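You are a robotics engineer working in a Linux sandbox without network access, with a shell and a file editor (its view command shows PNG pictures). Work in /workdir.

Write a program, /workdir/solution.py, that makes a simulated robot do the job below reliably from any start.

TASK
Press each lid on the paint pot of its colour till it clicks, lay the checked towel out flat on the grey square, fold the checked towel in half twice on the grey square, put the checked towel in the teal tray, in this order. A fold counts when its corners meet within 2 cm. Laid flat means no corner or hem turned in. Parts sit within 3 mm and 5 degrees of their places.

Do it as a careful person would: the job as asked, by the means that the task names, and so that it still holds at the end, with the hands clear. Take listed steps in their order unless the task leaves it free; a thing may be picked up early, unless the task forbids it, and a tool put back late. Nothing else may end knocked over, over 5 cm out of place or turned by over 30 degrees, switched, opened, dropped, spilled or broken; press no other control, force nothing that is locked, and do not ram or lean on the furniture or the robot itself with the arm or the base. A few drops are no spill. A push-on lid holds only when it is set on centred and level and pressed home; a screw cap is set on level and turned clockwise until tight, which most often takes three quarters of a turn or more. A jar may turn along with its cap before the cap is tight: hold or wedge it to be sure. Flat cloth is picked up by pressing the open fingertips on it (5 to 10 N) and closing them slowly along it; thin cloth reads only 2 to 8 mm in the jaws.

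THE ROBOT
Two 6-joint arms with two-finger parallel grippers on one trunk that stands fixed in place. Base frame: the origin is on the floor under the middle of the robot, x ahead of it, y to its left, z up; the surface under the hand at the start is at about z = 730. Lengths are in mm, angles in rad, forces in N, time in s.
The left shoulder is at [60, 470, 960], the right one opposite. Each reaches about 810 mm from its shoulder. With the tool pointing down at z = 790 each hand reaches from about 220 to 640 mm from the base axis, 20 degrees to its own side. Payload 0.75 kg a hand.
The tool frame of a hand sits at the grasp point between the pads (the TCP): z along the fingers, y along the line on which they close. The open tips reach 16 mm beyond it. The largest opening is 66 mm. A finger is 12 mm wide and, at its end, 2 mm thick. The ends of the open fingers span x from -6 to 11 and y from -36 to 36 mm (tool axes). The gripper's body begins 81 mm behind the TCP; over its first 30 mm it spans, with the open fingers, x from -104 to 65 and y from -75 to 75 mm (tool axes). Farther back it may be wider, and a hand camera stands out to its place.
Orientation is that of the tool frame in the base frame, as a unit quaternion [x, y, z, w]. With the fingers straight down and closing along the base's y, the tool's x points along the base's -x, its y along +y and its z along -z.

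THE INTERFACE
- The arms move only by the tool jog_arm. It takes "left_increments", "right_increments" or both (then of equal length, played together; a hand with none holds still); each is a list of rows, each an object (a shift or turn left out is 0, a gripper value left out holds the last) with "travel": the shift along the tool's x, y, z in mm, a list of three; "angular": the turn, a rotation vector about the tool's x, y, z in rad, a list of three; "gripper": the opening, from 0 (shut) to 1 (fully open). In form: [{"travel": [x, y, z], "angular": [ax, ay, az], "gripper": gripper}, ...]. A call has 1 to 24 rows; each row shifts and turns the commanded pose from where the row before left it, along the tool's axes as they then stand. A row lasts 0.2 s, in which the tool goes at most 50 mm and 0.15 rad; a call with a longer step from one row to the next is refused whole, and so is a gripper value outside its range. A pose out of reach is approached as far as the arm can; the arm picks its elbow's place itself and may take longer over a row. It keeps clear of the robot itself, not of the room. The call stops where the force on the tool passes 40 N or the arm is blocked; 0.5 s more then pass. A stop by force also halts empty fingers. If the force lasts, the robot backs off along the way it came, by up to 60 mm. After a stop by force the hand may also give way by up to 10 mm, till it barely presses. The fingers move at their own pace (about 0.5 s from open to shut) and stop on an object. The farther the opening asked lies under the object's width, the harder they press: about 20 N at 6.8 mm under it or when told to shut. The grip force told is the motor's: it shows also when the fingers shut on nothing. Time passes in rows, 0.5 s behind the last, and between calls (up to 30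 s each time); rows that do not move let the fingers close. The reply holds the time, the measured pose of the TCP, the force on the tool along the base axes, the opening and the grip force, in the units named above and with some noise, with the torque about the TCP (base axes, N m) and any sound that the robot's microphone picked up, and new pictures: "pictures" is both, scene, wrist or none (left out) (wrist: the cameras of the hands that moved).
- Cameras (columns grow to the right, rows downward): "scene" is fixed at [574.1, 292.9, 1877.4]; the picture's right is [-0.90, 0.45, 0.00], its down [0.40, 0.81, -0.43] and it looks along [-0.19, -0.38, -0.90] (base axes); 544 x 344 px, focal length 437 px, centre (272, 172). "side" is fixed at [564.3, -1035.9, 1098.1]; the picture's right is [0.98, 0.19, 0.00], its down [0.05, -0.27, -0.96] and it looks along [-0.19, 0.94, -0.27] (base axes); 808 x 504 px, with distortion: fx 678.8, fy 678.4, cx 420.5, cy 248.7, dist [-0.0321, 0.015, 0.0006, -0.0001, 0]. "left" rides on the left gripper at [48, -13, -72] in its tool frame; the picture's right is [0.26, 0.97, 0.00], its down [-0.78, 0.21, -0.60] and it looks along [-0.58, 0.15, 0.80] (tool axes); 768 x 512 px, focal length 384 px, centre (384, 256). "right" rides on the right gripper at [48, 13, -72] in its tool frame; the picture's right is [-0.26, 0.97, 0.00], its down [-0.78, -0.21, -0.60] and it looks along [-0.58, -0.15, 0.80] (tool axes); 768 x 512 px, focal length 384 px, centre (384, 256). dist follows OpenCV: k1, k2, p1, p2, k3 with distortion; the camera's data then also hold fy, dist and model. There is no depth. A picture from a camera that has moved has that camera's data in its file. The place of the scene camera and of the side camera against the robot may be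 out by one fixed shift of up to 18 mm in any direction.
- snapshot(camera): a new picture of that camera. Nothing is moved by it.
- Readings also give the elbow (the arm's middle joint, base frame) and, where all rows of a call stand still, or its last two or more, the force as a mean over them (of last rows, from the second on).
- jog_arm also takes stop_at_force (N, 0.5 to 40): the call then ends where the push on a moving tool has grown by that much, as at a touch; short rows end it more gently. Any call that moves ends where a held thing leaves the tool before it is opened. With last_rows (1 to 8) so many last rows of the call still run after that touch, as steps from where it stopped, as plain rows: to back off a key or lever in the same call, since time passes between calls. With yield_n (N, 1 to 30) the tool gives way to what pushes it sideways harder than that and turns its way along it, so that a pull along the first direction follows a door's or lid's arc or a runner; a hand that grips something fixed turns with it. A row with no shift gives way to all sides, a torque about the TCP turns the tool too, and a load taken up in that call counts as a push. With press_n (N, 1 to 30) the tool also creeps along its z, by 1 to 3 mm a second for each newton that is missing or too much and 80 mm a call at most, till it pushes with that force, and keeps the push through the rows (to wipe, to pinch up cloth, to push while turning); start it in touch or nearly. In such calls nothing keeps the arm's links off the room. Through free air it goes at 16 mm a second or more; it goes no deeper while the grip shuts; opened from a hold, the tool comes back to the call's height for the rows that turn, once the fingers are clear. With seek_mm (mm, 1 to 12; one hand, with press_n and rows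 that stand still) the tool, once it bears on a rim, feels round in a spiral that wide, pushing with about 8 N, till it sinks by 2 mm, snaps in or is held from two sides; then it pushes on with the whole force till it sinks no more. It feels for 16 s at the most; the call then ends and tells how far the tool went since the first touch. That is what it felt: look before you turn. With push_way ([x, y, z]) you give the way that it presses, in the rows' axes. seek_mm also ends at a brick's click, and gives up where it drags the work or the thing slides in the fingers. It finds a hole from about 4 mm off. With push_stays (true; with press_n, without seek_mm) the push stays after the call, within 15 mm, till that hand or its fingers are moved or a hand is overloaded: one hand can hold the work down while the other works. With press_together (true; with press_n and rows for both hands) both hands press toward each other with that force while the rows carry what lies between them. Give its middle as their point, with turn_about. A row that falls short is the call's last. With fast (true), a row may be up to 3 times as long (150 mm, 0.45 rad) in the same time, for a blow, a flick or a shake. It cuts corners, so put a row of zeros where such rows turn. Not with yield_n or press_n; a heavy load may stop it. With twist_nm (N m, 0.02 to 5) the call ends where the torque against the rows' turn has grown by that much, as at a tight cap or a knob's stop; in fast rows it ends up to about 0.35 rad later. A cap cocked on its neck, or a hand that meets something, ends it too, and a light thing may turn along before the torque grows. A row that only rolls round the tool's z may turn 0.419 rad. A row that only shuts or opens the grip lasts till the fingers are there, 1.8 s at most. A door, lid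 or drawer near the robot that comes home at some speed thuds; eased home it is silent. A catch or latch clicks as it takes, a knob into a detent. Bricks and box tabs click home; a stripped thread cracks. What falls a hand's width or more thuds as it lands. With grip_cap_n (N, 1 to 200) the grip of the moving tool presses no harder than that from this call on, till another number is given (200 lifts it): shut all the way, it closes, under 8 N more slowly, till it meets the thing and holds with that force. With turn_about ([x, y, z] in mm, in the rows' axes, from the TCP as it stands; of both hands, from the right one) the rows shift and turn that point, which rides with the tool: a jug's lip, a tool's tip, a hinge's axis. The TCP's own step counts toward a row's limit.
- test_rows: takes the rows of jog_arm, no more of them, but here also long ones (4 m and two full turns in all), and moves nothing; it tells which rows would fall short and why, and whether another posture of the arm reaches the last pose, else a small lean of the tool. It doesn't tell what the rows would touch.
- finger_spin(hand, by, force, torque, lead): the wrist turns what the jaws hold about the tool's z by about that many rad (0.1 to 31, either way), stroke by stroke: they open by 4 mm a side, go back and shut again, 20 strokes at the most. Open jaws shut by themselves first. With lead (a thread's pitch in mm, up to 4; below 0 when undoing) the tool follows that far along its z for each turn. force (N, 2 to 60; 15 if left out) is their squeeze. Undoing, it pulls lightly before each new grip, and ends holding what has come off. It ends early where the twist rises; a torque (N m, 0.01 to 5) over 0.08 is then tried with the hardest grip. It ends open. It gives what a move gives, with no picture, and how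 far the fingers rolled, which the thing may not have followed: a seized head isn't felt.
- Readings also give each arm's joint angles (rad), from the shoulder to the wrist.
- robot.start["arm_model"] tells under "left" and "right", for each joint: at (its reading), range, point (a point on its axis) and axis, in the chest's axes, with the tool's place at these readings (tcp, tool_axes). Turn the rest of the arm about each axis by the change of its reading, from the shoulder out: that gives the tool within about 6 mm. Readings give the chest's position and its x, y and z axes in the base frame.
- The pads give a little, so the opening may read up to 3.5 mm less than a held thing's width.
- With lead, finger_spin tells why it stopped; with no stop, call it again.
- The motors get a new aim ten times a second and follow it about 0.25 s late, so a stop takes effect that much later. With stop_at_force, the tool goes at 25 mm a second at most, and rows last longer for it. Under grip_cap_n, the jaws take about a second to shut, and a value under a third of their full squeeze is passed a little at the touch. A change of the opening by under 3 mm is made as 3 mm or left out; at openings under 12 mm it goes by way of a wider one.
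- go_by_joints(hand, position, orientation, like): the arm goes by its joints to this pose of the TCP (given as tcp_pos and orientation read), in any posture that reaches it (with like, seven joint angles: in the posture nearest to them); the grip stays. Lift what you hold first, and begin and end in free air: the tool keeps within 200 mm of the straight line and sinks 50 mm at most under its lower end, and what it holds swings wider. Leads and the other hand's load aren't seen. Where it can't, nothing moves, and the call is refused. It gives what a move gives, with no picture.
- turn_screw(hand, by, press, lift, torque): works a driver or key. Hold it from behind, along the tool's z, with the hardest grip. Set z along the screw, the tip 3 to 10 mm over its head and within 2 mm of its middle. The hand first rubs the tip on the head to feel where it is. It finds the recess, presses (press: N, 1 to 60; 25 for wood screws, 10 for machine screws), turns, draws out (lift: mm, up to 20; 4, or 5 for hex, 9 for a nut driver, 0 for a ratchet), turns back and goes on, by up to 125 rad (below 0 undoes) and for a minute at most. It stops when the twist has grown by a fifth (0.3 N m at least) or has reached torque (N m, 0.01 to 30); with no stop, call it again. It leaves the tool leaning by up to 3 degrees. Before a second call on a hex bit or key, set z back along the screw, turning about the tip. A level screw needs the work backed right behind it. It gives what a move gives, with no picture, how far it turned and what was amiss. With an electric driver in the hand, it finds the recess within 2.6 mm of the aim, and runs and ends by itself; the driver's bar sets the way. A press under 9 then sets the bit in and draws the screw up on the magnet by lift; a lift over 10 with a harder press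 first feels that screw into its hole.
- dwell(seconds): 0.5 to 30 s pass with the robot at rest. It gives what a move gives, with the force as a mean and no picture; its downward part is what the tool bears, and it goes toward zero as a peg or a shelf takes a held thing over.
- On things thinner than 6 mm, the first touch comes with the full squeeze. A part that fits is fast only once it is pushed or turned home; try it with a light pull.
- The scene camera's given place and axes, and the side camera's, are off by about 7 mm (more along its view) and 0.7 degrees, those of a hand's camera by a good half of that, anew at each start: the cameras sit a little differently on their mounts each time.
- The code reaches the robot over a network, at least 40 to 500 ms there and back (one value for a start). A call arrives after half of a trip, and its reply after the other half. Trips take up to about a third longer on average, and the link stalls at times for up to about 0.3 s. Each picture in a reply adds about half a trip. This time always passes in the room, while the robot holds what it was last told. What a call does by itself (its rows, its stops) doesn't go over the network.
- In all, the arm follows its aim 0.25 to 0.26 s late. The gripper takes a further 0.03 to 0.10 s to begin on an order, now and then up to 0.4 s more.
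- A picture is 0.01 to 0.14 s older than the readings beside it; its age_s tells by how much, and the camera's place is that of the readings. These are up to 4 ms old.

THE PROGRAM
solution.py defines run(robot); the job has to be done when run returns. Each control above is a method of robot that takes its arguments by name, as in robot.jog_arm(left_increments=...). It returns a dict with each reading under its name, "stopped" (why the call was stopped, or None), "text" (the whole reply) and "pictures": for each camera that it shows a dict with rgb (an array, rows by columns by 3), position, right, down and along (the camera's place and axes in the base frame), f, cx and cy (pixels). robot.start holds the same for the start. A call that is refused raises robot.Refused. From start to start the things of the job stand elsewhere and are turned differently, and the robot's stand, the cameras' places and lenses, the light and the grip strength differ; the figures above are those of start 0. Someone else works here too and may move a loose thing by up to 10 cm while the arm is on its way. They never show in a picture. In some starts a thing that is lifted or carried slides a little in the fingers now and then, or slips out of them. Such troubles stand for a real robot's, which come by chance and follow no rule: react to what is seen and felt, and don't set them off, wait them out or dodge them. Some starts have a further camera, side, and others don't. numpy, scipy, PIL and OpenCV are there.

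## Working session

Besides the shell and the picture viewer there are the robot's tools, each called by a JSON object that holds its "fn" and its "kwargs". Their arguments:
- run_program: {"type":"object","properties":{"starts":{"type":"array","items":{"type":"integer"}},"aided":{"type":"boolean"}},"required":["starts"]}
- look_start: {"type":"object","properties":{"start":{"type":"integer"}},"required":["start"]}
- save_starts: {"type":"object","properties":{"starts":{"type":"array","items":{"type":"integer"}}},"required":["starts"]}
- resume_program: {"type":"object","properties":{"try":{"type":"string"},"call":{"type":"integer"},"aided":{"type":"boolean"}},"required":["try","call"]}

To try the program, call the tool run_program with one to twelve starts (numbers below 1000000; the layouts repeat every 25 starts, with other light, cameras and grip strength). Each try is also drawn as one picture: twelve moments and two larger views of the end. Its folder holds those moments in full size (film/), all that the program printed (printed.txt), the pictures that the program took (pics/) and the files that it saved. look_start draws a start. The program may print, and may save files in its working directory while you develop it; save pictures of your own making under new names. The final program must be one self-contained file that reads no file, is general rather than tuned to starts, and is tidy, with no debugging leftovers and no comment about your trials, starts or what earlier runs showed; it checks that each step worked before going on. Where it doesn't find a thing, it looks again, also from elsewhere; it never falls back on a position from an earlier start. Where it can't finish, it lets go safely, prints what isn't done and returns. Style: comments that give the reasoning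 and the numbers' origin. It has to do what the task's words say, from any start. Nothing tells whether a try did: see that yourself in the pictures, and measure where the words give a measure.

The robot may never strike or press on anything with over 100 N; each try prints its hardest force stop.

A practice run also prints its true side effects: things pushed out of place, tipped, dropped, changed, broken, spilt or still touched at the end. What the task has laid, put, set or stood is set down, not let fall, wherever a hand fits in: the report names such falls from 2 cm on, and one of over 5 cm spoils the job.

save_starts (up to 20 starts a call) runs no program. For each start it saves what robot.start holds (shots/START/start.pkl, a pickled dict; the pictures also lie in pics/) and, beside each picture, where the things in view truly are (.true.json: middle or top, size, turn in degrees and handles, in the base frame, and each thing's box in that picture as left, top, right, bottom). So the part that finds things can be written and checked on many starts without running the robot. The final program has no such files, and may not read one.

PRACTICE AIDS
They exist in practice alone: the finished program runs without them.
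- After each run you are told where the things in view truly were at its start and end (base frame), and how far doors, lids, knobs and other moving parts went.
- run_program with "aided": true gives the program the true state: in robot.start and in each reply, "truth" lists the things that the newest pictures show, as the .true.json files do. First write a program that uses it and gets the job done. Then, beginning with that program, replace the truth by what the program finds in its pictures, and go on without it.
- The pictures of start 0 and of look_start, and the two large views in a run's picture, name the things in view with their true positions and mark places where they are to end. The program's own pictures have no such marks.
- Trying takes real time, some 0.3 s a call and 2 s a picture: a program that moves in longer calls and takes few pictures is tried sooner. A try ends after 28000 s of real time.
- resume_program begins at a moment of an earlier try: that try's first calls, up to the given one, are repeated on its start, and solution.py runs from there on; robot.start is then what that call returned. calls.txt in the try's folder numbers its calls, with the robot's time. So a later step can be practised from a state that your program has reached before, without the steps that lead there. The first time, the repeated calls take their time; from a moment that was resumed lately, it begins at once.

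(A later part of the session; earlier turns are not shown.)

View /workdir/tmp/m.png

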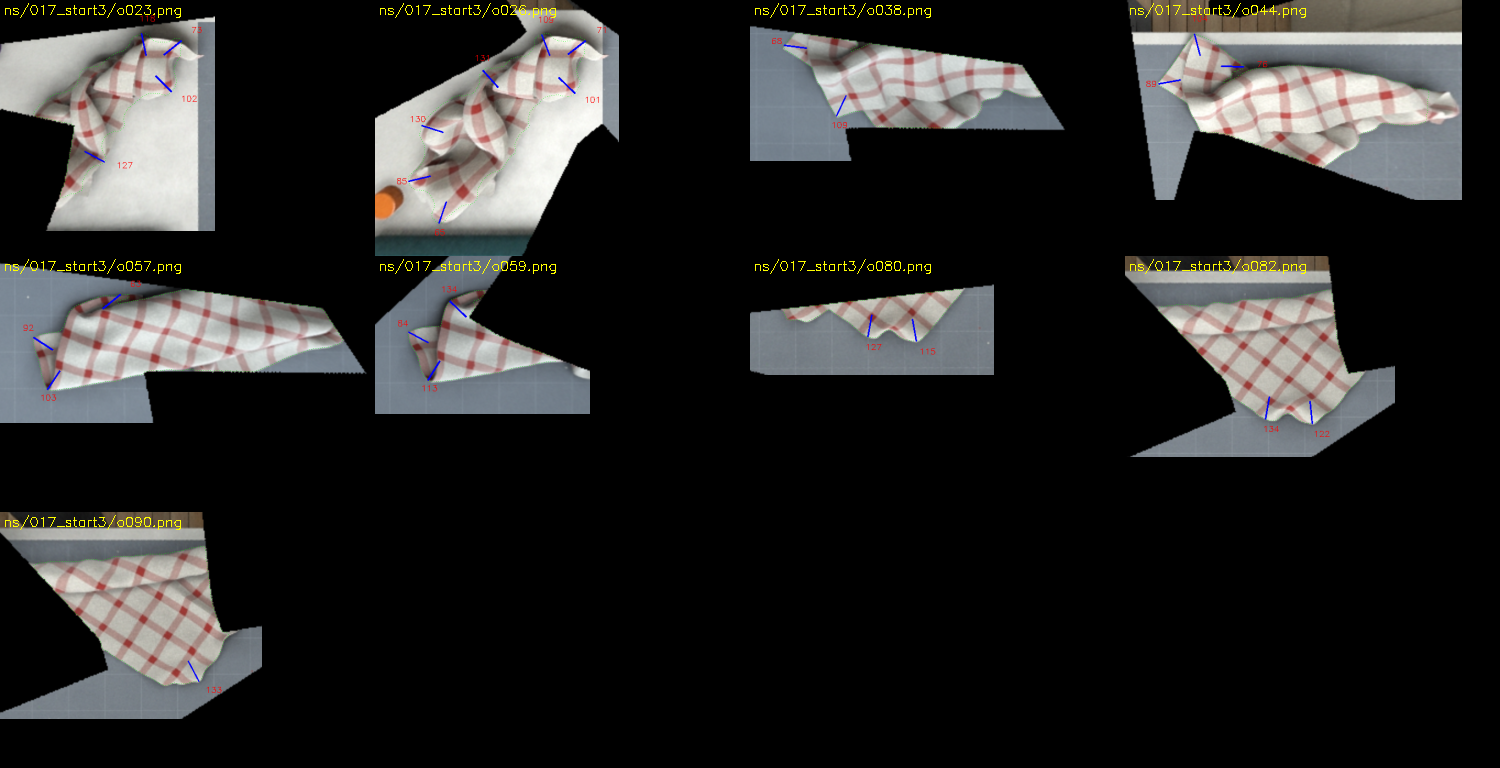

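View /workdir/tmp/m2.png

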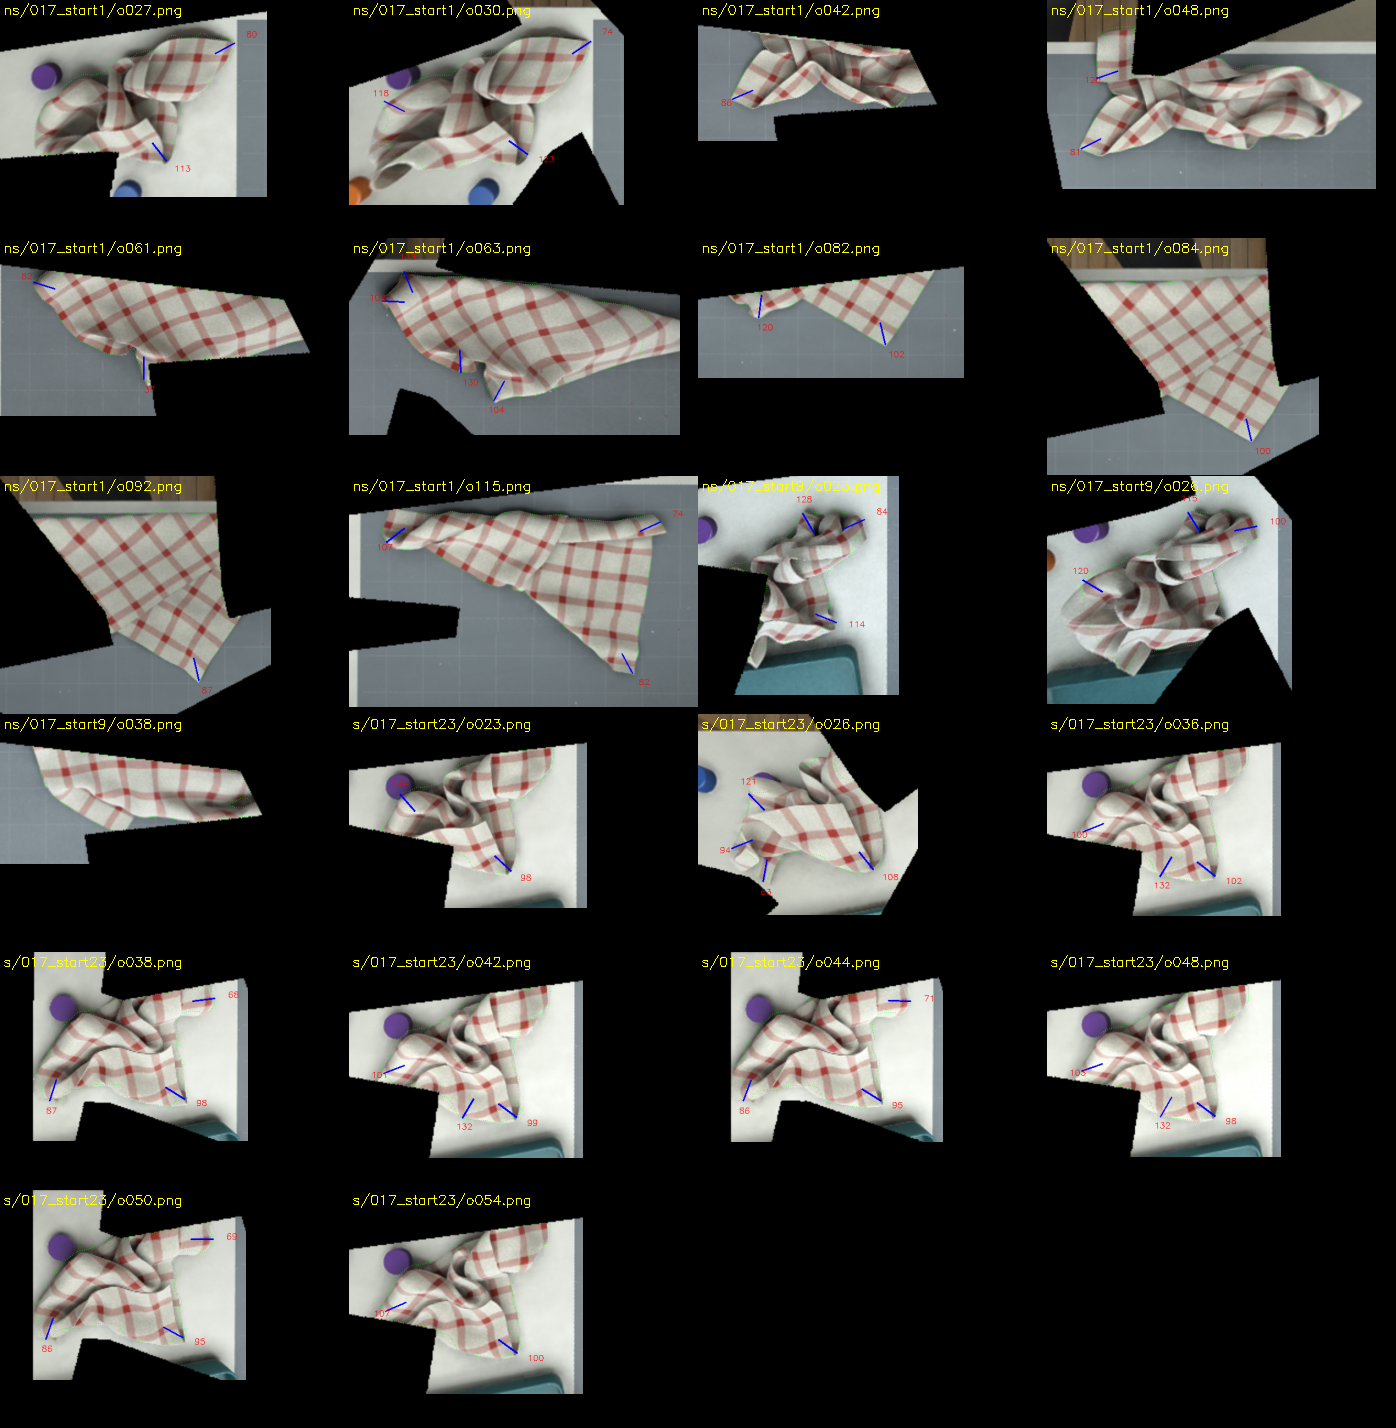

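```bash
cd /workdir && ls && wc -l src/*.py dev/*.py && cat src/a_head.py src/b_arm.py
```

```text
dev
geo.py
lib.py
mk.py
mont.py
pics
runs
shots
solution.py
src
start0
tmp
truth.py
  135 src/a_head.py
  311 src/b_arm.py
  168 src/c_square.py
  100 src/d_lidsee.py
  211 src/e_lids.py
   88 src/f_clothsee.py
  129 src/g_towel.py
   50 dev/devlog.py
   22 dev/e1.py
    2 dev/e10.py
    8 dev/e11.py
   34 dev/e12.py
   25 dev/e13.py
   29 dev/e14.py
   19 dev/e2.py
   32 dev/e3.py
   20 dev/e4.py
   14 dev/e5.py
   10 dev/e6.py
   52 dev/e7.py
   13 dev/e8.py
   51 dev/e9.py
   60 dev/grid0.py
   67 dev/lib0.py
   89 dev/lib1.py
   12 dev/show.py
   31 dev/tw.py
 1782 total
"""Lids onto the paint pots; towel laid flat, folded twice and put in the tray.

Lengths are in mm and angles in degrees unless a name says otherwise. A hand's
pose is the point between its fingertips and the tool's axes, both as they
truly are: each arm is first calibrated on the grid of the grey square.
"""
import cv2
import numpy as np
from scipy import ndimage
from scipy.optimize import least_squares
from scipy.spatial.transform import Rotation

TABLE = 730.0
UP = np.array([0.0, 0.0, 1.0])
TIP = 16.0  # the fingertips lie this far beyond the TCP
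OPEN = 66.0  # the widest opening

# Sizes of the things, measured in the pictures.
SQUARE = np.array([500.0, 560.0])  # the grey square, along x and y
GRID = 50.0  # the pitch of its grid ...
GRID_START = np.array([35.0, 40.0])  # ... and its first lines, from the near right corner


class Unfinished(Exception):
    """A step cannot be completed."""


# ---------------------------------------------------------------- geometry

def vec(*values):
    return np.array(values, float)


def at(xy, z):
    return vec(xy[0], xy[1], z)


def norm(v):
    return float(np.linalg.norm(v))


def unit(v):
    return np.asarray(v, float) / max(norm(v), 1e-9)


def across(v):
    """The plane vector v turned a quarter turn to the left."""
    return vec(-v[1], v[0])


def bearing(v):
    return float(np.degrees(np.arctan2(v[1], v[0])))


def heading(angle):
    return vec(np.cos(np.radians(angle)), np.sin(np.radians(angle)))


def wrap(value, period=360.0):
    return (value + period / 2) % period - period / 2


def turn(rotvec):
    return Rotation.from_rotvec(rotvec).as_matrix()


def rotvec(matrix):
    return Rotation.from_matrix(matrix).as_rotvec()


def tool(yaw, lean=0.0, towards=None):
    """Tool axes with the hand camera facing yaw and the tips swung out by lean.

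    The tips swing towards yaw unless told otherwise, which keeps both at one height.
    """
    axis = -across(heading(yaw if towards is None else towards))
    return (turn(at(axis, 0) * np.radians(lean)) @ turn(UP * np.radians(yaw))
            @ np.diag([-1.0, 1.0, -1.0]))


def white_of(pixels):
    """The colour of white under this light: the mean of the brighter, nearly grey pixels."""
    pixels = pixels.reshape(-1, 3)
    level = pixels.mean(1)
    greyish = (np.ptp(pixels, axis=1) < 0.22 * level) & (pixels.max(1) < 252)
    if greyish.sum() < 50:
        return np.full(3, 200.0)
    pixels, level = pixels[greyish], level[greyish]
    return pixels[level >= np.percentile(level, 70)].mean(0)


class View:
    """A picture with its camera's pose."""

    def __init__(self, picture):
        self.rgb = np.asarray(picture["rgb"])
        self.f = float(picture["f"])
        self.centre = vec(picture["cx"], picture["cy"]) - 0.5  # pixel middles are whole numbers here
        self.position = np.array(picture["position"], float)
        self.axes = np.column_stack([picture["right"], picture["down"], picture["along"]]).astype(float)
        self.free = np.ones(self.rgb.shape[:2], bool)  # pixels that no finger hides
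        self.white = white_of(self.rgb[::4, ::4].astype(np.float32))

    def project(self, points):
        local = (np.asarray(points, float) - self.position) @ self.axes
        return local[..., :2] / np.maximum(local[..., 2:], 1e-3) * self.f + self.centre

    def rays(self, pixels):
        plane = (np.asarray(pixels, float) - self.centre) / self.f
        return np.concatenate([plane, np.ones_like(plane[..., :1])], -1) @ self.axes.T

    def on_plane(self, pixels, z):
        rays = self.rays(pixels)
        return self.position[:2] + rays[..., :2] * (z - self.position[2]) / np.minimum(rays[..., 2:], -1e-3)

    def pixels(self):
        rows, cols = np.indices(self.rgb.shape[:2])
        return np.dstack([cols, rows])

    @staticmethod
    def cells(low, high, cell, z):
        """Points of the plane z between two corners, indexed [x, y]."""
        x, y = np.meshgrid(np.arange(low[0], high[0], cell), np.arange(low[1], high[1], cell), indexing="ij")
        return np.dstack([x, y, np.full_like(x, z)])

    def sample(self, image, points):
        """An image of this view's size at the pixels of points; 0 outside."""
        uv = np.clip(self.project(points), -9, 9999).astype(np.float32)
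        return cv2.remap(np.asarray(image, np.float32), uv if uv.ndim == 3 else uv[None], None, cv2.INTER_LINEAR)

    def from_above(self, low, high, cell=1.0, z=TABLE):
        """The plane z between two corners, and which of its cells are seen."""
        points = self.cells(low, high, cell, z)
        return self.sample(self.rgb, points), self.sample(self.free, points) > 0.99

# ---------------------------------------------------------------- the arms

JOINTS = [0, 1, 3, 4, 5, 6]  # the third of the seven readings belongs to no joint
# How far off the calibration's unknowns are likely to be: six joint zeros, the
# hand camera's turn and shift on its mount, and the shift of the whole arm.
SPREAD = np.r_[np.radians([1.5, 0.5, 0.6, 3, 2.5, 3]), np.radians([0.4] * 3), [4.0] * 3, 15, 15, 1.5]
# How far each joint trails its command, measured by stepping it to and fro.
FRICTION = np.radians([0.1, 0.3, 0.38, 0.15, 0.18, 0.1])
# From shoulder to wrist the links are 606 mm long. Short of 580 the elbow keeps
# enough bend to be steered, and short of 550 enough for fine work.
STRETCH, EASY_STRETCH = 580.0, 550.0


class Arm:
    """One arm's kinematics, and the errors that lie between its readings and the truth."""

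    def __init__(self, name, start):
        model = start["arm_model"][name]
        chest = np.array(start["chest position"], float)
        self.name = name
        self.axis = np.array([unit(model["axis"][j]) for j in JOINTS])
        self.point = np.array([model["point"][j] for j in JOINTS]) + chest
        self.zero = np.array([model["at"][j] for j in JOINTS])
        self.range = np.array([model["range"][j] for j in JOINTS])
        self.tcp = np.array(model["tcp"]) + chest
        self.axes = Rotation.from_matrix(model["tool_axes"]).as_matrix()
        self.shoulder = self.point[1]
        self.error = np.zeros(len(SPREAD))
        self.sightings = []
        self.lead = np.zeros(6)  # by how much each joint's command is ahead of the joint
        self.update(start)

    def update(self, reply):
        self.read_tcp = np.array(reply[self.name + "_tcp_pos"], float)
        self.read_axes = Rotation.from_quat(reply[self.name + "_orientation"]).as_matrix()
        self.joints = np.array(reply[self.name + "_joint angles"], float)[JOINTS]
        self.width = reply[self.name + "_gripper_width"]
        self.squeeze = reply[self.name + "_grip_force"]
        self.force = np.array(reply[self.name + "_ft_force"], float)

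    def forward(self, joints):
        """The TCP, the tool's axes and the Jacobian at these joint angles."""
        spin, shift, axes, points = np.eye(3), np.zeros(3), [], []
        steps = turn(self.axis * (joints - self.zero)[:, None])
        for axis, point, step in zip(self.axis, self.point, steps):
            axes.append(spin @ axis)
            points.append(spin @ point + shift)
            shift = shift + spin @ (point - step @ point)
            spin = spin @ step
        tcp = spin @ self.tcp + shift
        return tcp, spin @ self.axes, np.vstack([np.cross(axes, tcp - np.array(points)).T, np.transpose(axes)])

    def inverse(self, tcp, axes):
        """Joint angles for a pose, elbow up, or None where it is out of reach."""
        way = tcp - 200 * axes[:, 2] - self.shoulder  # the wrist lies 200 mm behind the TCP
        waist = np.arctan2(way[1], way[0])
        roll = np.radians(wrap(bearing(axes[:2, 1]) - 90 - np.degrees(waist)))
        joints = vec(waist * self.axis[0, 2], 0.4, 1.7, 0, 1.0, roll * -self.axis[0, 2])
        weight = np.repeat([1.0, 200.0], 3)
        for _ in range(40):
            here, here_axes, jacobian = self.forward(joints)
            miss = np.r_[tcp - here, rotvec(axes @ here_axes.T)] * weight
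            if norm(miss) < 0.02:
                inside = np.all((joints > self.range[:, 0]) & (joints < self.range[:, 1]))
                return joints if inside else None
            jacobian = jacobian * weight[:, None]
            step = np.linalg.solve(jacobian.T @ jacobian + 4 * np.eye(6), jacobian.T @ miss)
            joints = joints + step * min(1.0, 0.4 / np.abs(step).max())
        return None

    def correction(self, joints, error=None):
        """The turn and shift that take a read pose to the true one at these joint angles."""
        error = self.error if error is None else error
        tcp, axes, _ = self.forward(joints)
        true_tcp, true_axes, _ = self.forward(joints + error[:6])
        spin = true_axes @ axes.T
        return spin, true_tcp + error[12:] - spin @ tcp

    def pose(self):
        spin, shift = self.correction(self.joints)
        axes = spin @ self.read_axes
        return spin @ self.read_tcp + shift + TIP * axes[:, 2], axes

    @property
    def tip(self):
        return self.pose()[0]

    def as_read(self, tip, axes):
        """What TCP and axes will read when the hand truly has this pose."""
        tcp = tip - TIP * axes[:, 2]
        joints = self.inverse(tcp - self.error[12:], axes)
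        spin, shift = self.correction(self.joints if joints is None else joints - self.error[:6])
        return spin.T @ (tcp - shift), spin.T @ axes

    def with_lead(self, poses):
        """The commands for a run of read poses: each joint is led by its friction, the way it is to go."""
        commands, last = [], None
        for tcp, axes in poses:
            joints = self.inverse(tcp, axes)
            if joints is not None:
                # The shoulder's friction grows with its load, and so with the reach.
                friction = FRICTION + np.eye(6)[1] * np.radians(0.0017) * norm((tcp - self.shoulder)[:2])
                if last is not None:
                    # A very small turn takes up only part of the lead, so that it cannot overshoot by much.
                    self.lead = np.clip(self.lead + 4 * (joints - last), -friction, friction)
                last = joints
            twist = self.forward(self.joints if last is None else last)[2] @ self.lead
            commands.append((tcp + twist[:3], turn(twist[3:]) @ axes))
        return commands

    def lean_for(self, tip, stretch=STRETCH):
        """The least lean with which the arm reaches tip."""
        needed = [norm(tip - (200 + TIP) * tool(self.bearing(tip), lean)[:, 2] - self.shoulder) for lean in range(71)]
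        return next((lean for lean, s in enumerate(needed) if s < stretch), int(np.argmin(needed)))

    def bearing(self, point):
        return bearing(np.asarray(point)[:2] - self.shoulder[:2])

    def reaching(self, tip, yaw=None):
        """A pose at tip, as upright as the reach allows."""
        towards = self.bearing(tip)
        return tip, tool(towards if yaw is None else yaw, self.lean_for(tip), towards)

    def camera(self, reading, error=None):
        """The hand camera's true position and axes, from the readings that came with a picture."""
        error = self.error if error is None else error
        joints, hand_axes, position, axes = reading
        spin, shift = self.correction(joints, error)
        return (spin @ (position + hand_axes @ error[9:12]) + shift,
                spin @ turn(hand_axes @ error[6:9]) @ axes)

    def view(self, picture):
        """A hand camera's picture with its true pose, and the fingers masked out."""
        view = View(picture)
        view.reading = (self.joints, self.read_axes, view.position, view.axes)
        view.position, view.axes = self.camera(view.reading)
        view.tip, view.hand_axes = self.pose()
        hidden = np.zeros(view.free.shape, np.uint8)
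        for side in (-1, 1):
            # A finger's hull from its tip back to the camera's level: x, y beyond the inner face, z.
            hull = [(x, side * (self.width / 2 + y), z - TIP)
                    for z, xs, ys in FINGER for x in xs for y in ys]
            local = (view.tip + np.array(hull) @ view.hand_axes.T - view.position) @ view.axes
            edges = np.concatenate([local + (other - local) * t for other in local for t in np.linspace(0, 1, 9)])
            edges = edges[edges[:, 2] > 4]
            outline = edges[:, :2] / edges[:, 2:] * view.f + view.centre
            cv2.fillConvexPoly(hidden, cv2.convexHull(outline.astype(np.int32)), 1)
        view.free = hidden == 0
        return view

    def calibrate(self, reading=None, position=None, axes=None):
        """Refit the errors, with one more sighting of where the camera truly was."""
        if reading is not None:
            self.sightings.append((reading, position, axes))

        def misses(scaled):
            out = [scaled]
            for reading, position, axes in self.sightings:
                model_position, model_axes = self.camera(reading, scaled * SPREAD)
                # The grid gives the camera to about 0.5 mm and 0.1 degrees.
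                out += [(model_position - position) / 0.5, np.degrees(rotvec(model_axes @ axes.T)) / 0.1]
            return np.concatenate(out)

        self.error = least_squares(misses, self.error / SPREAD, loss="soft_l1", f_scale=3.0).x * SPREAD


# The fingers widen from the tips to their roots: tool z, then the spans in x and y.
FINGER = [(17.5, (-7.5, 9), (-1.5, 4)), (-45, (-34, 36), (-1.5, 24)), (-80, (-34, 36), (-1.5, 40))]

# The hand's outermost points in tool axes, from the fingertips: the box on its
# bracket, the finger rail, the camera and the wrist.
HULL = np.array([(x, side * y, z) for side in (-1, 1) for xs, y, zs in (
    ((-110, -65), 25, (-100, -151)), ((-22, 22), 75, (-97, -127)), ((65,), 30, (-78, -104)),
    ((-35, 35), 35, (-160, -230))) for x in xs for z in zs])
# The room: the wall and its sill in x from the square's corner; the robot's own bench.
WALL, SILL, SILL_Z = 515.0, 462.0, 900.0
BENCH_X, BENCH_Z = 178.0, 832.0
OVER_ALL = 850.0  # fingertips at this height clear everything on the counter


class Rig:
    """Both arms, moved by their true poses."""

    def __init__(self, robot):
        self.robot = robot
        self.left, self.right = Arm("left", robot.start), Arm("right", robot.start)
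        self.corner = None  # the grey square's near right corner
        self.snaps = 0  # how many have been heard

    def jog(self, rows, **options):
        """Play rows, given for each arm, in calls of at most 24."""
        count = max(len(r) for r in rows.values())
        for first in range(0, count, 24):
            reply = self.robot.jog_arm(
                **{arm.name + "_increments": r[first:first + 24] for arm, r in rows.items()}, **options)
            self.left.update(reply)
            self.right.update(reply)
            self.snaps += any(line.startswith("heard") and ("snap" in line or "click" in line)
                              for line in reply["text"].splitlines())
            trace(self, rows, reply, options)
            if reply["stopped"]:
                for arm in rows:  # a stop sets the command to where the hand is
                    arm.lead = np.zeros(6)
                break
        return reply

    def move(self, paths, step=45.0, width=None, rest=0, **options):
        """Take each arm through its poses, starting from where it is read to be.

        The arms pass their n-th poses together; step is the most that a row of 0.2 s goes.
        """
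        paths = {arm: [arm.as_read(*pose) for pose in (path if isinstance(path, list) else [path])]
                 for arm, path in paths.items()}
        poses = {arm: [(arm.read_tcp, arm.read_axes)] for arm in paths}
        for leg in range(max(len(path) for path in paths.values())):
            self.extend(poses, {arm: path[min(leg, len(path) - 1)] for arm, path in paths.items()}, step, 0.13)
        led = {arm: arm.with_lead(poses[arm]) for arm in paths}
        commands = {arm: led[arm][:1] for arm in paths}
        for goals in list(zip(*led.values()))[1:]:
            self.extend(commands, dict(zip(led, goals)), 49.9, 0.149)  # the limits of a row
        rows = {arm: [{"travel": (axes.T @ (next_tcp - tcp)).tolist(), "angular": rotvec(axes.T @ next_axes).tolist()}
                      for (tcp, axes), (next_tcp, next_axes) in zip(path, path[1:])] + [{} for _ in range(rest)]
                for arm, path in commands.items()}
        if width is not None:
            for arm_rows in rows.values():
                arm_rows[0]["gripper"] = width / OPEN
        return self.jog(rows, **options)

    def extend(self, paths, goals, step, radians):
        """Continue each arm's list of poses to its goal, all in the same number of even steps."""
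        change = {arm: (goals[arm][0] - path[-1][0], self.swing(arm, path[-1], goals[arm]))
                  for arm, path in paths.items()}
        count = int(max(np.ceil(max(norm(shift) / step, norm(spin) / radians, 0.5))
                        for shift, spin in change.values()))
        for arm, (shift, spin) in change.items():
            tcp, axes = paths[arm][-1]
            paths[arm] += [(tcp + shift * k / count, axes @ turn(spin * k / count)) for k in range(1, count + 1)]

    @staticmethod
    def swing(arm, start, end):
        """The turn between two poses in tool axes, the long way round if the wrist's stop is in the short one."""
        spin = rotvec(start[1].T @ end[1])
        if norm(spin) > 1.2:
            rolls = [wrap(bearing(axes[:2, 1]) - 90 - arm.bearing(tcp)) for tcp, axes in (start, end)]
            needed = rolls[1] - rolls[0] + arm.bearing(end[0]) - arm.bearing(start[0])
            if abs(needed + np.degrees(spin[2])) > 180:
                spin = spin * (1 - 2 * np.pi / norm(spin))
        return spin

    def settle(self, poses, within=2.0, degrees=1.0, tries=5, **options):
        """Joint friction leaves a hand some mm short: ask for the rest until it is there."""
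        for attempt in range(tries + 1):
            off = {}
            for arm, (tip, axes) in poses.items():
                here, here_axes = arm.pose()
                if norm(tip - here) > within or np.degrees(norm(rotvec(axes @ here_axes.T))) > degrees:
                    off[arm] = (tip, axes)
            if not off or attempt == tries:
                return not off
            self.move(off, step=20.0, **options)

    def room(self, arm, tip, axes):
        """By how many mm a pose is clear of the furniture and of the arm's own limits."""
        tcp = tip - TIP * axes[:, 2]
        joints = arm.inverse(tcp, axes)
        if joints is None:
            return -100.0
        x, _, z = (tip + HULL @ axes.T).T
        ahead = self.corner[0] + np.where(z > SILL_Z - 20, SILL, WALL) - x
        behind = np.maximum(x - BENCH_X, z - BENCH_Z) + 8  # the robot keeps off its bench by itself
        stops = np.minimum(joints - arm.range[:, 0], arm.range[:, 1] - joints)
        return min(ahead.min(), behind.min(), z.min() - 755,  # the tray's rim
                   600 - norm(tcp - 200 * axes[:, 2] - arm.shoulder),
                   2 * np.degrees(stops.min()), np.degrees(abs(joints[4])))  # a straight wrist cannot be steered

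    def best_axes(self, arm, tip, options):
        """Of (cost, axes) options the cheapest that has room at tip and on the last 45 mm before it."""
        best, least = None, np.inf
        for cost, axes in sorted(options, key=lambda option: option[0]):
            if cost < least:
                room = min(self.room(arm, tip - back * axes[:, 2], axes) for back in (0, 45))
                cost += 6 * max(0.0, 14 - room) + 30 * max(0.0, 5 - room)
                cost += max(0.0, norm(tip - (200 + TIP) * axes[:, 2] - arm.shoulder) - EASY_STRETCH)
                if cost < least:
                    best, least = axes, cost
        return best

    def travel(self, arm, tip, axes, height=OVER_ALL, **options):
        """Go to a pose over the top of things, turning the hand only well away from sill and bench."""
        def stage(point):
            return vec(np.clip(point[0], 270, self.corner[0] + 300), point[1], max(point[2], height))

        here, here_axes = arm.pose()
        path = [(here - np.clip(height - here[2], 0, 45) * here_axes[:, 2], here_axes), (stage(here), here_axes),
                (stage(tip), axes), (tip, axes)]
        path = [pose for pose, before in zip(path, [(here, here_axes)] + path)
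                if norm(pose[0] - before[0]) > 1 or pose[1] is not before[1]]
        return self.move({arm: path}, **options)

    def grip(self, arms, *widths, **options):
        return self.jog({arm: [{"gripper": w / OPEN} for w in widths] for arm in arms}, **options)

    def look(self, arm):
        """A picture from a hand at rest."""
        reply = self.jog({arm: [{}]}, pictures="wrist")
        return arm.view(reply["pictures"][arm.name])

    def overview(self):
        return View(self.robot.snapshot(camera="scene")["pictures"]["scene"])
```

```bash
cd /workdir && cat src/f_clothsee.py src/g_towel.py dev/e14.py dev/devlog.py
```

```text
# ---------------------------------------------------------------- seeing the towel

TOWEL = vec(275.0, 378.0)
CLOTH_Z = TABLE + 2  # the top of one layer
CELL = 1.5  # of the towel's map


def stripes_in(rgb, white):
    """The towel's red checks: more red than green, but as much blue as green, unlike wood or paint."""
    red, green, blue = np.moveaxis(np.log((rgb + 2) / white), -1, 0)
    return (red - green > 0.1) & (abs(green - blue) < 0.3 * (red - green) + 0.06) & (red > -1.5)


def disc(radius):
    size = 2 * int(round(radius / CELL)) + 1
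    return cv2.getStructuringElement(cv2.MORPH_ELLIPSE, (size, size))


def morph(mask, operation, radius):
    return cv2.morphologyEx(mask.astype(np.uint8), operation, disc(radius)) > 0


class Outline:
    """The towel's outline on the counter: what is cloth in all the views that show it."""

    def __init__(self, views, corner):
        self.low, high = corner + (-70, -470), corner + SQUARE + (15, 15)
        self.cells = View.cells(self.low, high, CELL, CLOTH_Z)
        place = self.cells[..., :2] - corner
        self.on_square = np.all((place > 5) & (place < SQUARE - 5), 2)
        self.seen, self.stripes, bare = (np.zeros(self.on_square.shape, bool) for _ in range(3))
        for view in views:
            cloth, stripes, seen = self.classify(view)
            self.seen |= seen
            self.stripes |= stripes
            bare |= seen & ~cloth
        labels, count = ndimage.label(morph(self.seen & ~bare, cv2.MORPH_OPEN, 3))
        red = np.bincount(labels[self.stripes], minlength=count + 2)[1:]
        self.found = red.max() * CELL ** 2 > 300
        self.mask = ndimage.binary_fill_holes(labels == 1 + red.argmax()) & self.found
        self.area = self.mask.sum() * CELL ** 2
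        self.points = self.cells[self.mask][:, :2]
        self.edge = self.trace_edge() if self.found else np.zeros((0, 2))

    def classify(self, view):
        """Which cells a view shows as cloth, as stripe, and at all.

        The towel's white is warmer than the square's grey by 0.2 in log(red / blue), in
        shadow too. From the white counter it hardly differs: there the stripes must tell.
        """
        rgb = view.sample(cv2.GaussianBlur(view.rgb.astype(np.float32), (0, 0), 0.7), self.cells) + 2
        rays = self.cells - view.position
        seen = (view.sample(view.free, self.cells) > 0.99) & (-rays[..., 2] > 0.5 * np.linalg.norm(rays, axis=2))
        stripes = morph(stripes_in(rgb, view.white) & seen, cv2.MORPH_OPEN, 1.5)
        checks = morph(stripes, cv2.MORPH_CLOSE, 24)
        between = checks & ~morph(stripes, cv2.MORPH_DILATE, 3) & seen
        if between.sum() < 30:
            return stripes, stripes, seen
        warmth, level = np.log(rgb[..., 0] / rgb[..., 2]), rgb[..., 0]
        warm = (warmth > np.median(warmth[between]) - 0.1) & (level > 0.3 * np.median(level[between]))
        near = morph(checks, cv2.MORPH_DILATE, 45)
        return np.where(self.on_square, warm & near, morph(checks, cv2.MORPH_DILATE, 5)) & seen, stripes, seen

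    def trace_edge(self):
        """The outline as points 1 mm apart, anticlockwise."""
        contours, _ = cv2.findContours(self.mask.astype(np.uint8), cv2.RETR_EXTERNAL, cv2.CHAIN_APPROX_NONE)
        edge = self.low + CELL * max(contours, key=len)[:, 0, ::-1]
        edge = ndimage.gaussian_filter1d(edge, 1.5, axis=0, mode="wrap")
        length = np.r_[0, np.cumsum(np.linalg.norm(np.diff(edge, axis=0), axis=1))]
        edge = np.column_stack([np.interp(np.arange(0, length[-1]), length, edge[:, k]) for k in (0, 1)])
        return edge if cv2.contourArea(edge.astype(np.float32), True) > 0 else edge[::-1]

    def value(self, image, points):
        index = np.round((np.asarray(points)[..., :2] - self.low) / CELL).astype(int)
        index = np.clip(index, 0, np.array(image.shape) - 1)
        return image[index[..., 0], index[..., 1]]

    def tips(self, span=35):
        """The outline's convex corners as (point, inward direction, angle), where they are in full view."""
        if len(self.edge) < 4 * span:
            return []
        back, ahead = (np.roll(self.edge, k, 0) - self.edge for k in (span, -span))
        first = np.degrees(np.arctan2(ahead[:, 1], ahead[:, 0]))
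        angle = (np.degrees(np.arctan2(back[:, 1], back[:, 0])) - first) % 360
        sharpest = (angle == ndimage.minimum_filter1d(angle, span, mode="wrap")) & (angle < 135)
        clear = morph(self.seen, cv2.MORPH_ERODE, 6)
        return [(self.edge[k], heading(first[k] + angle[k] / 2), angle[k])
                for k in np.flatnonzero(sharpest) if self.value(clear, self.edge[k])]
# ---------------------------------------------------------------- handling the towel

SIGHT = unit(vec(-0.26, 0, 1.04))  # the middle of the part of the picture that the fingers leave free
JAWS = 42.0  # the opening that a pinch begins with
LANE = 95.0  # x, from the square's corner, of the line that the towel is drawn out along


class Towel:
    def __init__(self, rig):
        self.rig, self.left, self.right = rig, rig.left, rig.right
        self.twist = {}  # for each hand that holds cloth: its yaw less the bearing of the cloth that leaves it

    def spot(self, x, y, height=0.0):
        return at(self.rig.corner + (x, y), TABLE + height)

    def park(self, arm):
        tip = self.spot(70, 520, 270) if arm is self.left else self.spot(70, -330, 250)
        if norm(arm.tip - tip) > 30:
            self.rig.travel(arm, *arm.reaching(tip), width=OPEN)

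    def view_of(self, arm, point, distance, yaw):
        """A picture with point in the free part, from as straight above as the arm reaches."""
        poses = []
        for lean in range(0, 51, 5):
            axes = tool(yaw, lean, arm.bearing(point))
            tip = at(point, TABLE) - axes @ (LENS + distance * SIGHT)
            poses.append((min(self.rig.room(arm, tip, axes), 20), -lean, tip, axes))
            if poses[-1][0] == 20:
                break
        self.rig.travel(arm, *max(poses, key=lambda pose: pose[:2])[2:], height=TABLE + 90, width=OPEN)
        return self.rig.look(arm)

    def outline(self, arm, *places, distance=430):
        views = [self.view_of(arm, self.spot(*place), distance, -8 if arm is self.left else 8) for place in places]
        outline = Outline(views, self.rig.corner)
        debug(outline, views)
        return outline

    def hold_for(self, arm, outline, tip, inward):
        """The hand's pose for a pinch as near to a tip of the outline as both fingers find cloth."""
        options, middles = [], {}
        inside = morph(outline.mask, cv2.MORPH_ERODE, 3)
        depths = np.arange(16, 61, 2)[:, None]
        for twist in range(-165, 181, 15):
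            yaw = bearing(inward) + twist
            feet = np.array([side * (JAWS / 2) * across(heading(yaw)) + end * heading(yaw)
                             for side in (-1, 1) for end in (-3, 3)])
            fits = outline.value(inside, (tip + depths * inward)[:, None] + feet).all(1)
            depth = depths[fits.argmax(), 0] if fits.any() else 30
            for lean in range(-42, 43, 7):
                axes = tool(yaw, lean)
                middles[id(axes)] = tip + depth * inward
                options.append((depth + 40 * (not fits.any()) + 10 * abs(np.sin(np.radians(twist)))
                                + abs(twist) / 20 + abs(lean) / 2, axes))
        axes = self.rig.best_axes(arm, at(tip + 30 * inward, TABLE), options)
        return middles[id(axes)], axes

    def pinch(self, arm, middle, axes, opening=JAWS, clear=40):
        """Press both fingertips on the cloth, shut them and lift a little; tells whether they hold it."""
        rig = self.rig
        rig.travel(arm, at(middle, TABLE + clear), axes, height=TABLE + 90, width=opening)
        for height, step in ((13, 12), (2, 8)):
            if rig.move({arm: (at(middle, TABLE + height), axes)}, step=step, stop_at_force=16)["stopped"]:
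                break
        down = (arm.read_axes.T @ -UP).tolist()
        rig.jog({arm: [{}] * 4}, press_n=6, push_way=down)
        rig.jog({arm: [{"gripper": 0.0}, {}, {}]}, press_n=6, push_way=down)
        rig.move({arm: (at(middle, TABLE + 30), axes)}, step=15, width=0)
        say('PINCH', arm.name, middle - rig.corner, arm.width, arm.squeeze)
        return self.holds(arm)

    @staticmethod
    def holds(arm):
        return 0.8 < arm.width < 14 and arm.squeeze > 1

    def take_tip(self, arm, tip, inward):
        """Look at a tip of the outline from nearby, for it may have been moved, and pinch it."""
        yaw = arm.bearing(tip) + np.clip(wrap(bearing(inward) - arm.bearing(tip)), -140, 140)
        view = self.view_of(arm, tip + 15 * inward, 250, yaw)
        outline = Outline([view], self.rig.corner)
        debug(outline, [view])
        near = [t for t in outline.tips() if norm(t[0] - tip) < 40]
        if not near:
            return False
        tip, inward, _ = min(near, key=lambda t: norm(t[0] - tip) + t[2] / 5)
        middle, axes = self.hold_for(arm, outline, tip, inward)
        self.twist[arm] = wrap(bearing(across(-axes[:2, 1])) - bearing(inward))
        say('TIP', tip - self.rig.corner, bearing(inward), 'depth', norm(middle - tip), 'twist', self.twist[arm])
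        return self.pinch(arm, middle, axes)

    def held(self, arm, tip, way):
        """A pose at tip in which the held cloth leaves the fingers in the direction way."""
        return arm.reaching(tip, way + self.twist[arm])

    def let_go(self, *arms):
        self.rig.grip(arms, JAWS)
        self.rig.move({arm: (arm.tip + 70 * UP, arm.pose()[1]) for arm in arms}, step=20)

    def draw_out(self):
        """The left hand lets the towel hang, then lays it along the lane: its farthest corner trails."""
        arm = self.left
        self.rig.move({arm: [self.held(arm, arm.tip + 120 * UP, -90), self.held(arm, self.spot(LANE, 30, 475), -90)]},
                      step=35, rest=5)
        self.rig.move({arm: [self.held(arm, self.spot(LANE, y, height), -90)
                             for y, height in ((80, 440), (280, 230), (480, 22))]}, step=25)
        return self.holds(arm)

    def gap(self):
        return norm(self.left.tip - self.right.tip)

    def stretch(self, most):
        """Draw the hands apart until the cloth between them is taut: then they lag behind their aims."""
        arms = (self.left, self.right)
        while self.gap() < most:
            before, way = self.gap(), unit(self.left.tip - self.right.tip)
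            self.rig.move({arm: (arm.tip + side * 7 * way, arm.pose()[1]) for arm, side in zip(arms, (1, -1))}, step=7)
            if self.gap() - before < 7:
                break
        say('TAUT', self.gap())
        return self.gap()

    def both(self, x, y, height, gap, ways):
        """Poses for both hands abreast, the right one at x and y."""
        return {self.right: self.held(self.right, self.spot(x, y, height), ways[0]),
                self.left: self.held(self.left, self.spot(x, y + gap, height), ways[1])}

    def carry(self, stations, y, gap, ways, **options):
        poses = [self.both(x, y, height, gap, ways) for x, height in stations]
        return self.rig.move({arm: [pose[arm] for pose in poses] for arm in poses[0]}, **options)
def run(robot):
    rig=Rig(robot); L,R=rig.left,rig.right
    calibrate(rig); save_state(rig); T=Towel(rig)
    T.park(R)
    o=T.outline(L,(90,-60)); truth_towel(rig)
    tip=max(o.tips(),key=lambda t:t[0][1]-0.3*t[0][0])
    for k in range(4):
        if T.take_tip(L,*tip[:2]) and T.draw_out():
            truth_towel(rig,'drawn')
            o=T.outline(R,(LANE,120),distance=350)
            tip=max(o.tips(),key=lambda t:norm(t[0]-L.tip[:2])-0.5*max(0,t[2]-95))
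            say('LENGTH',norm(tip[0]-L.tip[:2]))
            if norm(tip[0]-L.tip[:2])>385:
                if T.take_tip(R,*tip[:2]) or T.take_tip(R,*tip[:2]): break
            T.park(R); T.let_go(L)
        else:
            o=T.outline(L,(90,-60),(90,280)); tip=min(o.tips(),key=lambda t:t[0][1])
    else: return
    gap=T.gap()-15
    T.carry([(LANE,260)],40,gap,(90,-90),step=25); gap=T.stretch(440); truth_towel(rig,'diag')
    T.carry([(260,250)],20,gap-5,(90,-90),step=25,rest=3)
    T.carry([(230,215),(50,22)],20,gap-5,(90,-90),step=20); truth_towel(rig,'ears')
    T.let_go(L); o=T.outline(L,(220,280))
    tip=min(o.tips(),key=lambda t:norm(t[0]-T.spot(260,300)[:2]))
    if not (T.take_tip(L,*tip[:2]) or T.take_tip(L,*tip[:2])): return
    T.carry([(140,150),(140,320)],50,300,(45,-45),step=25); gap=T.stretch(350); truth_towel(rig,'hem')
    T.carry([(330,290)],50,gap-5,(45,-45),step=25,rest=3)
    T.carry([(300,255),(90,45),(55,5)],50,gap-5,(45,-45),step=20); truth_towel(rig,'laid')
    T.let_go(L,R); T.park(R); o=T.outline(L,(100,230),(290,230)); truth_towel(rig,'flat')
import pickle, time, sys
np.set_printoptions(precision=1,suppress=True,linewidth=220)
_f=open('log.txt','w'); LOG=[]; _N=[0]; _T=[time.time()]
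def say(*a): print(*a,file=_f,flush=True)
def trace(rig,rows,reply,options):
    _N[0]+=1; fr=sys._getframe(2); names=[]
    while fr and len(names)<3:
        if fr.f_code.co_name not in('jog','move','<module>'): names.append(fr.f_code.co_name)
        if fr.f_code.co_name=='run': break
        fr=fr.f_back
    for arm in rows:
        tip,R=arm.pose()
        say('#%d'%_N[0],'/'.join(names[::-1]),arm.name[0],'t=%.0f/%.0f'%(reply['time_s'],time.time()-_T[0]),tip,'roll %.1f lean %.0f'%(np.degrees(np.arcsin(R[2,1])),np.degrees(np.arccos(min(1,-R[2,2])))),'F',arm.force.round().astype(int),'w',arm.width,arm.squeeze,('STOP '+reply['stopped'].split(':',1)[-1][:44] if reply['stopped'] else ''),*[l[:170] for l in reply['text'].split('\n') if ('sound' in l or 'short' in l or 'click' in l or 'heard' in l)])
    if reply.get('truth'): rig.truth={t['name']:t for t in reply['truth']} if not hasattr(rig,'truth') else {**rig.truth,**{t['name']:t for t in reply['truth']}}
_view=Arm.view; _V=[0]
def view(self,picture):
    v=_view(self,picture); _V[0]+=1
    with open('v%03d_%s.pkl'%(_N[0],self.name),'wb') as f:
        pickle.dump(dict(jpg=None,position=v.position,axes=v.axes,tip=v.tip,hand_axes=v.hand_axes,width=self.width,reading=v.reading,read_position=picture['position'],free=np.packbits(v.free),corner=_RIG[0].corner,truth=getattr(_RIG[0],'truth',None),png=cv2.imencode('.png',v.rgb[...,::-1])[1]),f)
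    return v
Arm.view=view
_RIG=[None]; _init=Rig.__init__; _ov=Rig.overview
def init(self,robot):
    _init(self,robot); _RIG[0]=self
    if robot.start.get('truth'): self.truth={t['name']:t for t in robot.start['truth']}
Rig.__init__=init
def truth_towel(rig,note=''):
    r=rig.robot.snapshot(camera='scene'); _N[0]+=1
    rig.truth={**getattr(rig,'truth',{}),**{t['name']:t for t in r['truth']}}; t=rig.truth['checked towel']
    C=np.array(t['own_corners'])+at(rig.corner+SQUARE/2-rig.truth['grey square']['top'][:2],0); say('#%d'%_N[0],'TOWEL',note,(C-at(rig.corner,730)).astype(int).tolist(),t['lies_open'],t['top_z'],'edges',np.linalg.norm(C-np.roll(C,-1,0),axis=1))
    return C
def save_state(rig):
    say('STATE',_N[0],repr(dict(corner=rig.corner.round(2).tolist(),left=rig.left.error.round(5).tolist(),right=rig.right.error.round(5).tolist())))
def load_state(rig,s):
    rig.corner=np.array(s['corner']);rig.left.error=np.array(s['left']);rig.right.error=np.array(s['right'])
def show_outline(o,views,crop=True):
    img=np.zeros(o.mask.shape+(3,),np.float32); best=np.zeros(o.mask.shape)
    for v in views:
        seen=v.sample(v.free,o.cells)>0.99; q=seen/np.linalg.norm(o.cells-v.position,axis=2)
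        m=q>best; img[m]=v.sample(v.rgb,o.cells)[m]; best=np.maximum(best,q)
    img=cv2.resize(img[...,::-1].astype(np.uint8),None,fx=2,fy=2)
    px=lambda p:tuple(((np.asarray(p)[:2]-o.low)/CELL*2+0.5)[::-1].astype(int).tolist())
    for p in o.edge[::3]: cv2.circle(img,px(p),0,(0,255,0),-1)
    for p,w,a in o.tips(): cv2.line(img,px(p),px(p+30*w),(255,0,0),2); cv2.putText(img,'%d'%a,px(p-18*w),0,0.5,(0,0,255),1)
    if crop and o.found:
        a=px(o.points.min(0)-45);b=px(o.points.max(0)+45); img=img[max(0,a[1]):b[1],max(0,a[0]):b[0]]
    return img.copy()
def debug(o,views):
    cv2.imwrite('o%03d.png'%_N[0],show_outline(o,views))
    say('OUTLINE',_N[0],int(o.area),[((t[0]-_RIG[0].corner).astype(int).tolist(),int(bearing(t[1])),int(t[2])) for t in o.tips()])
```

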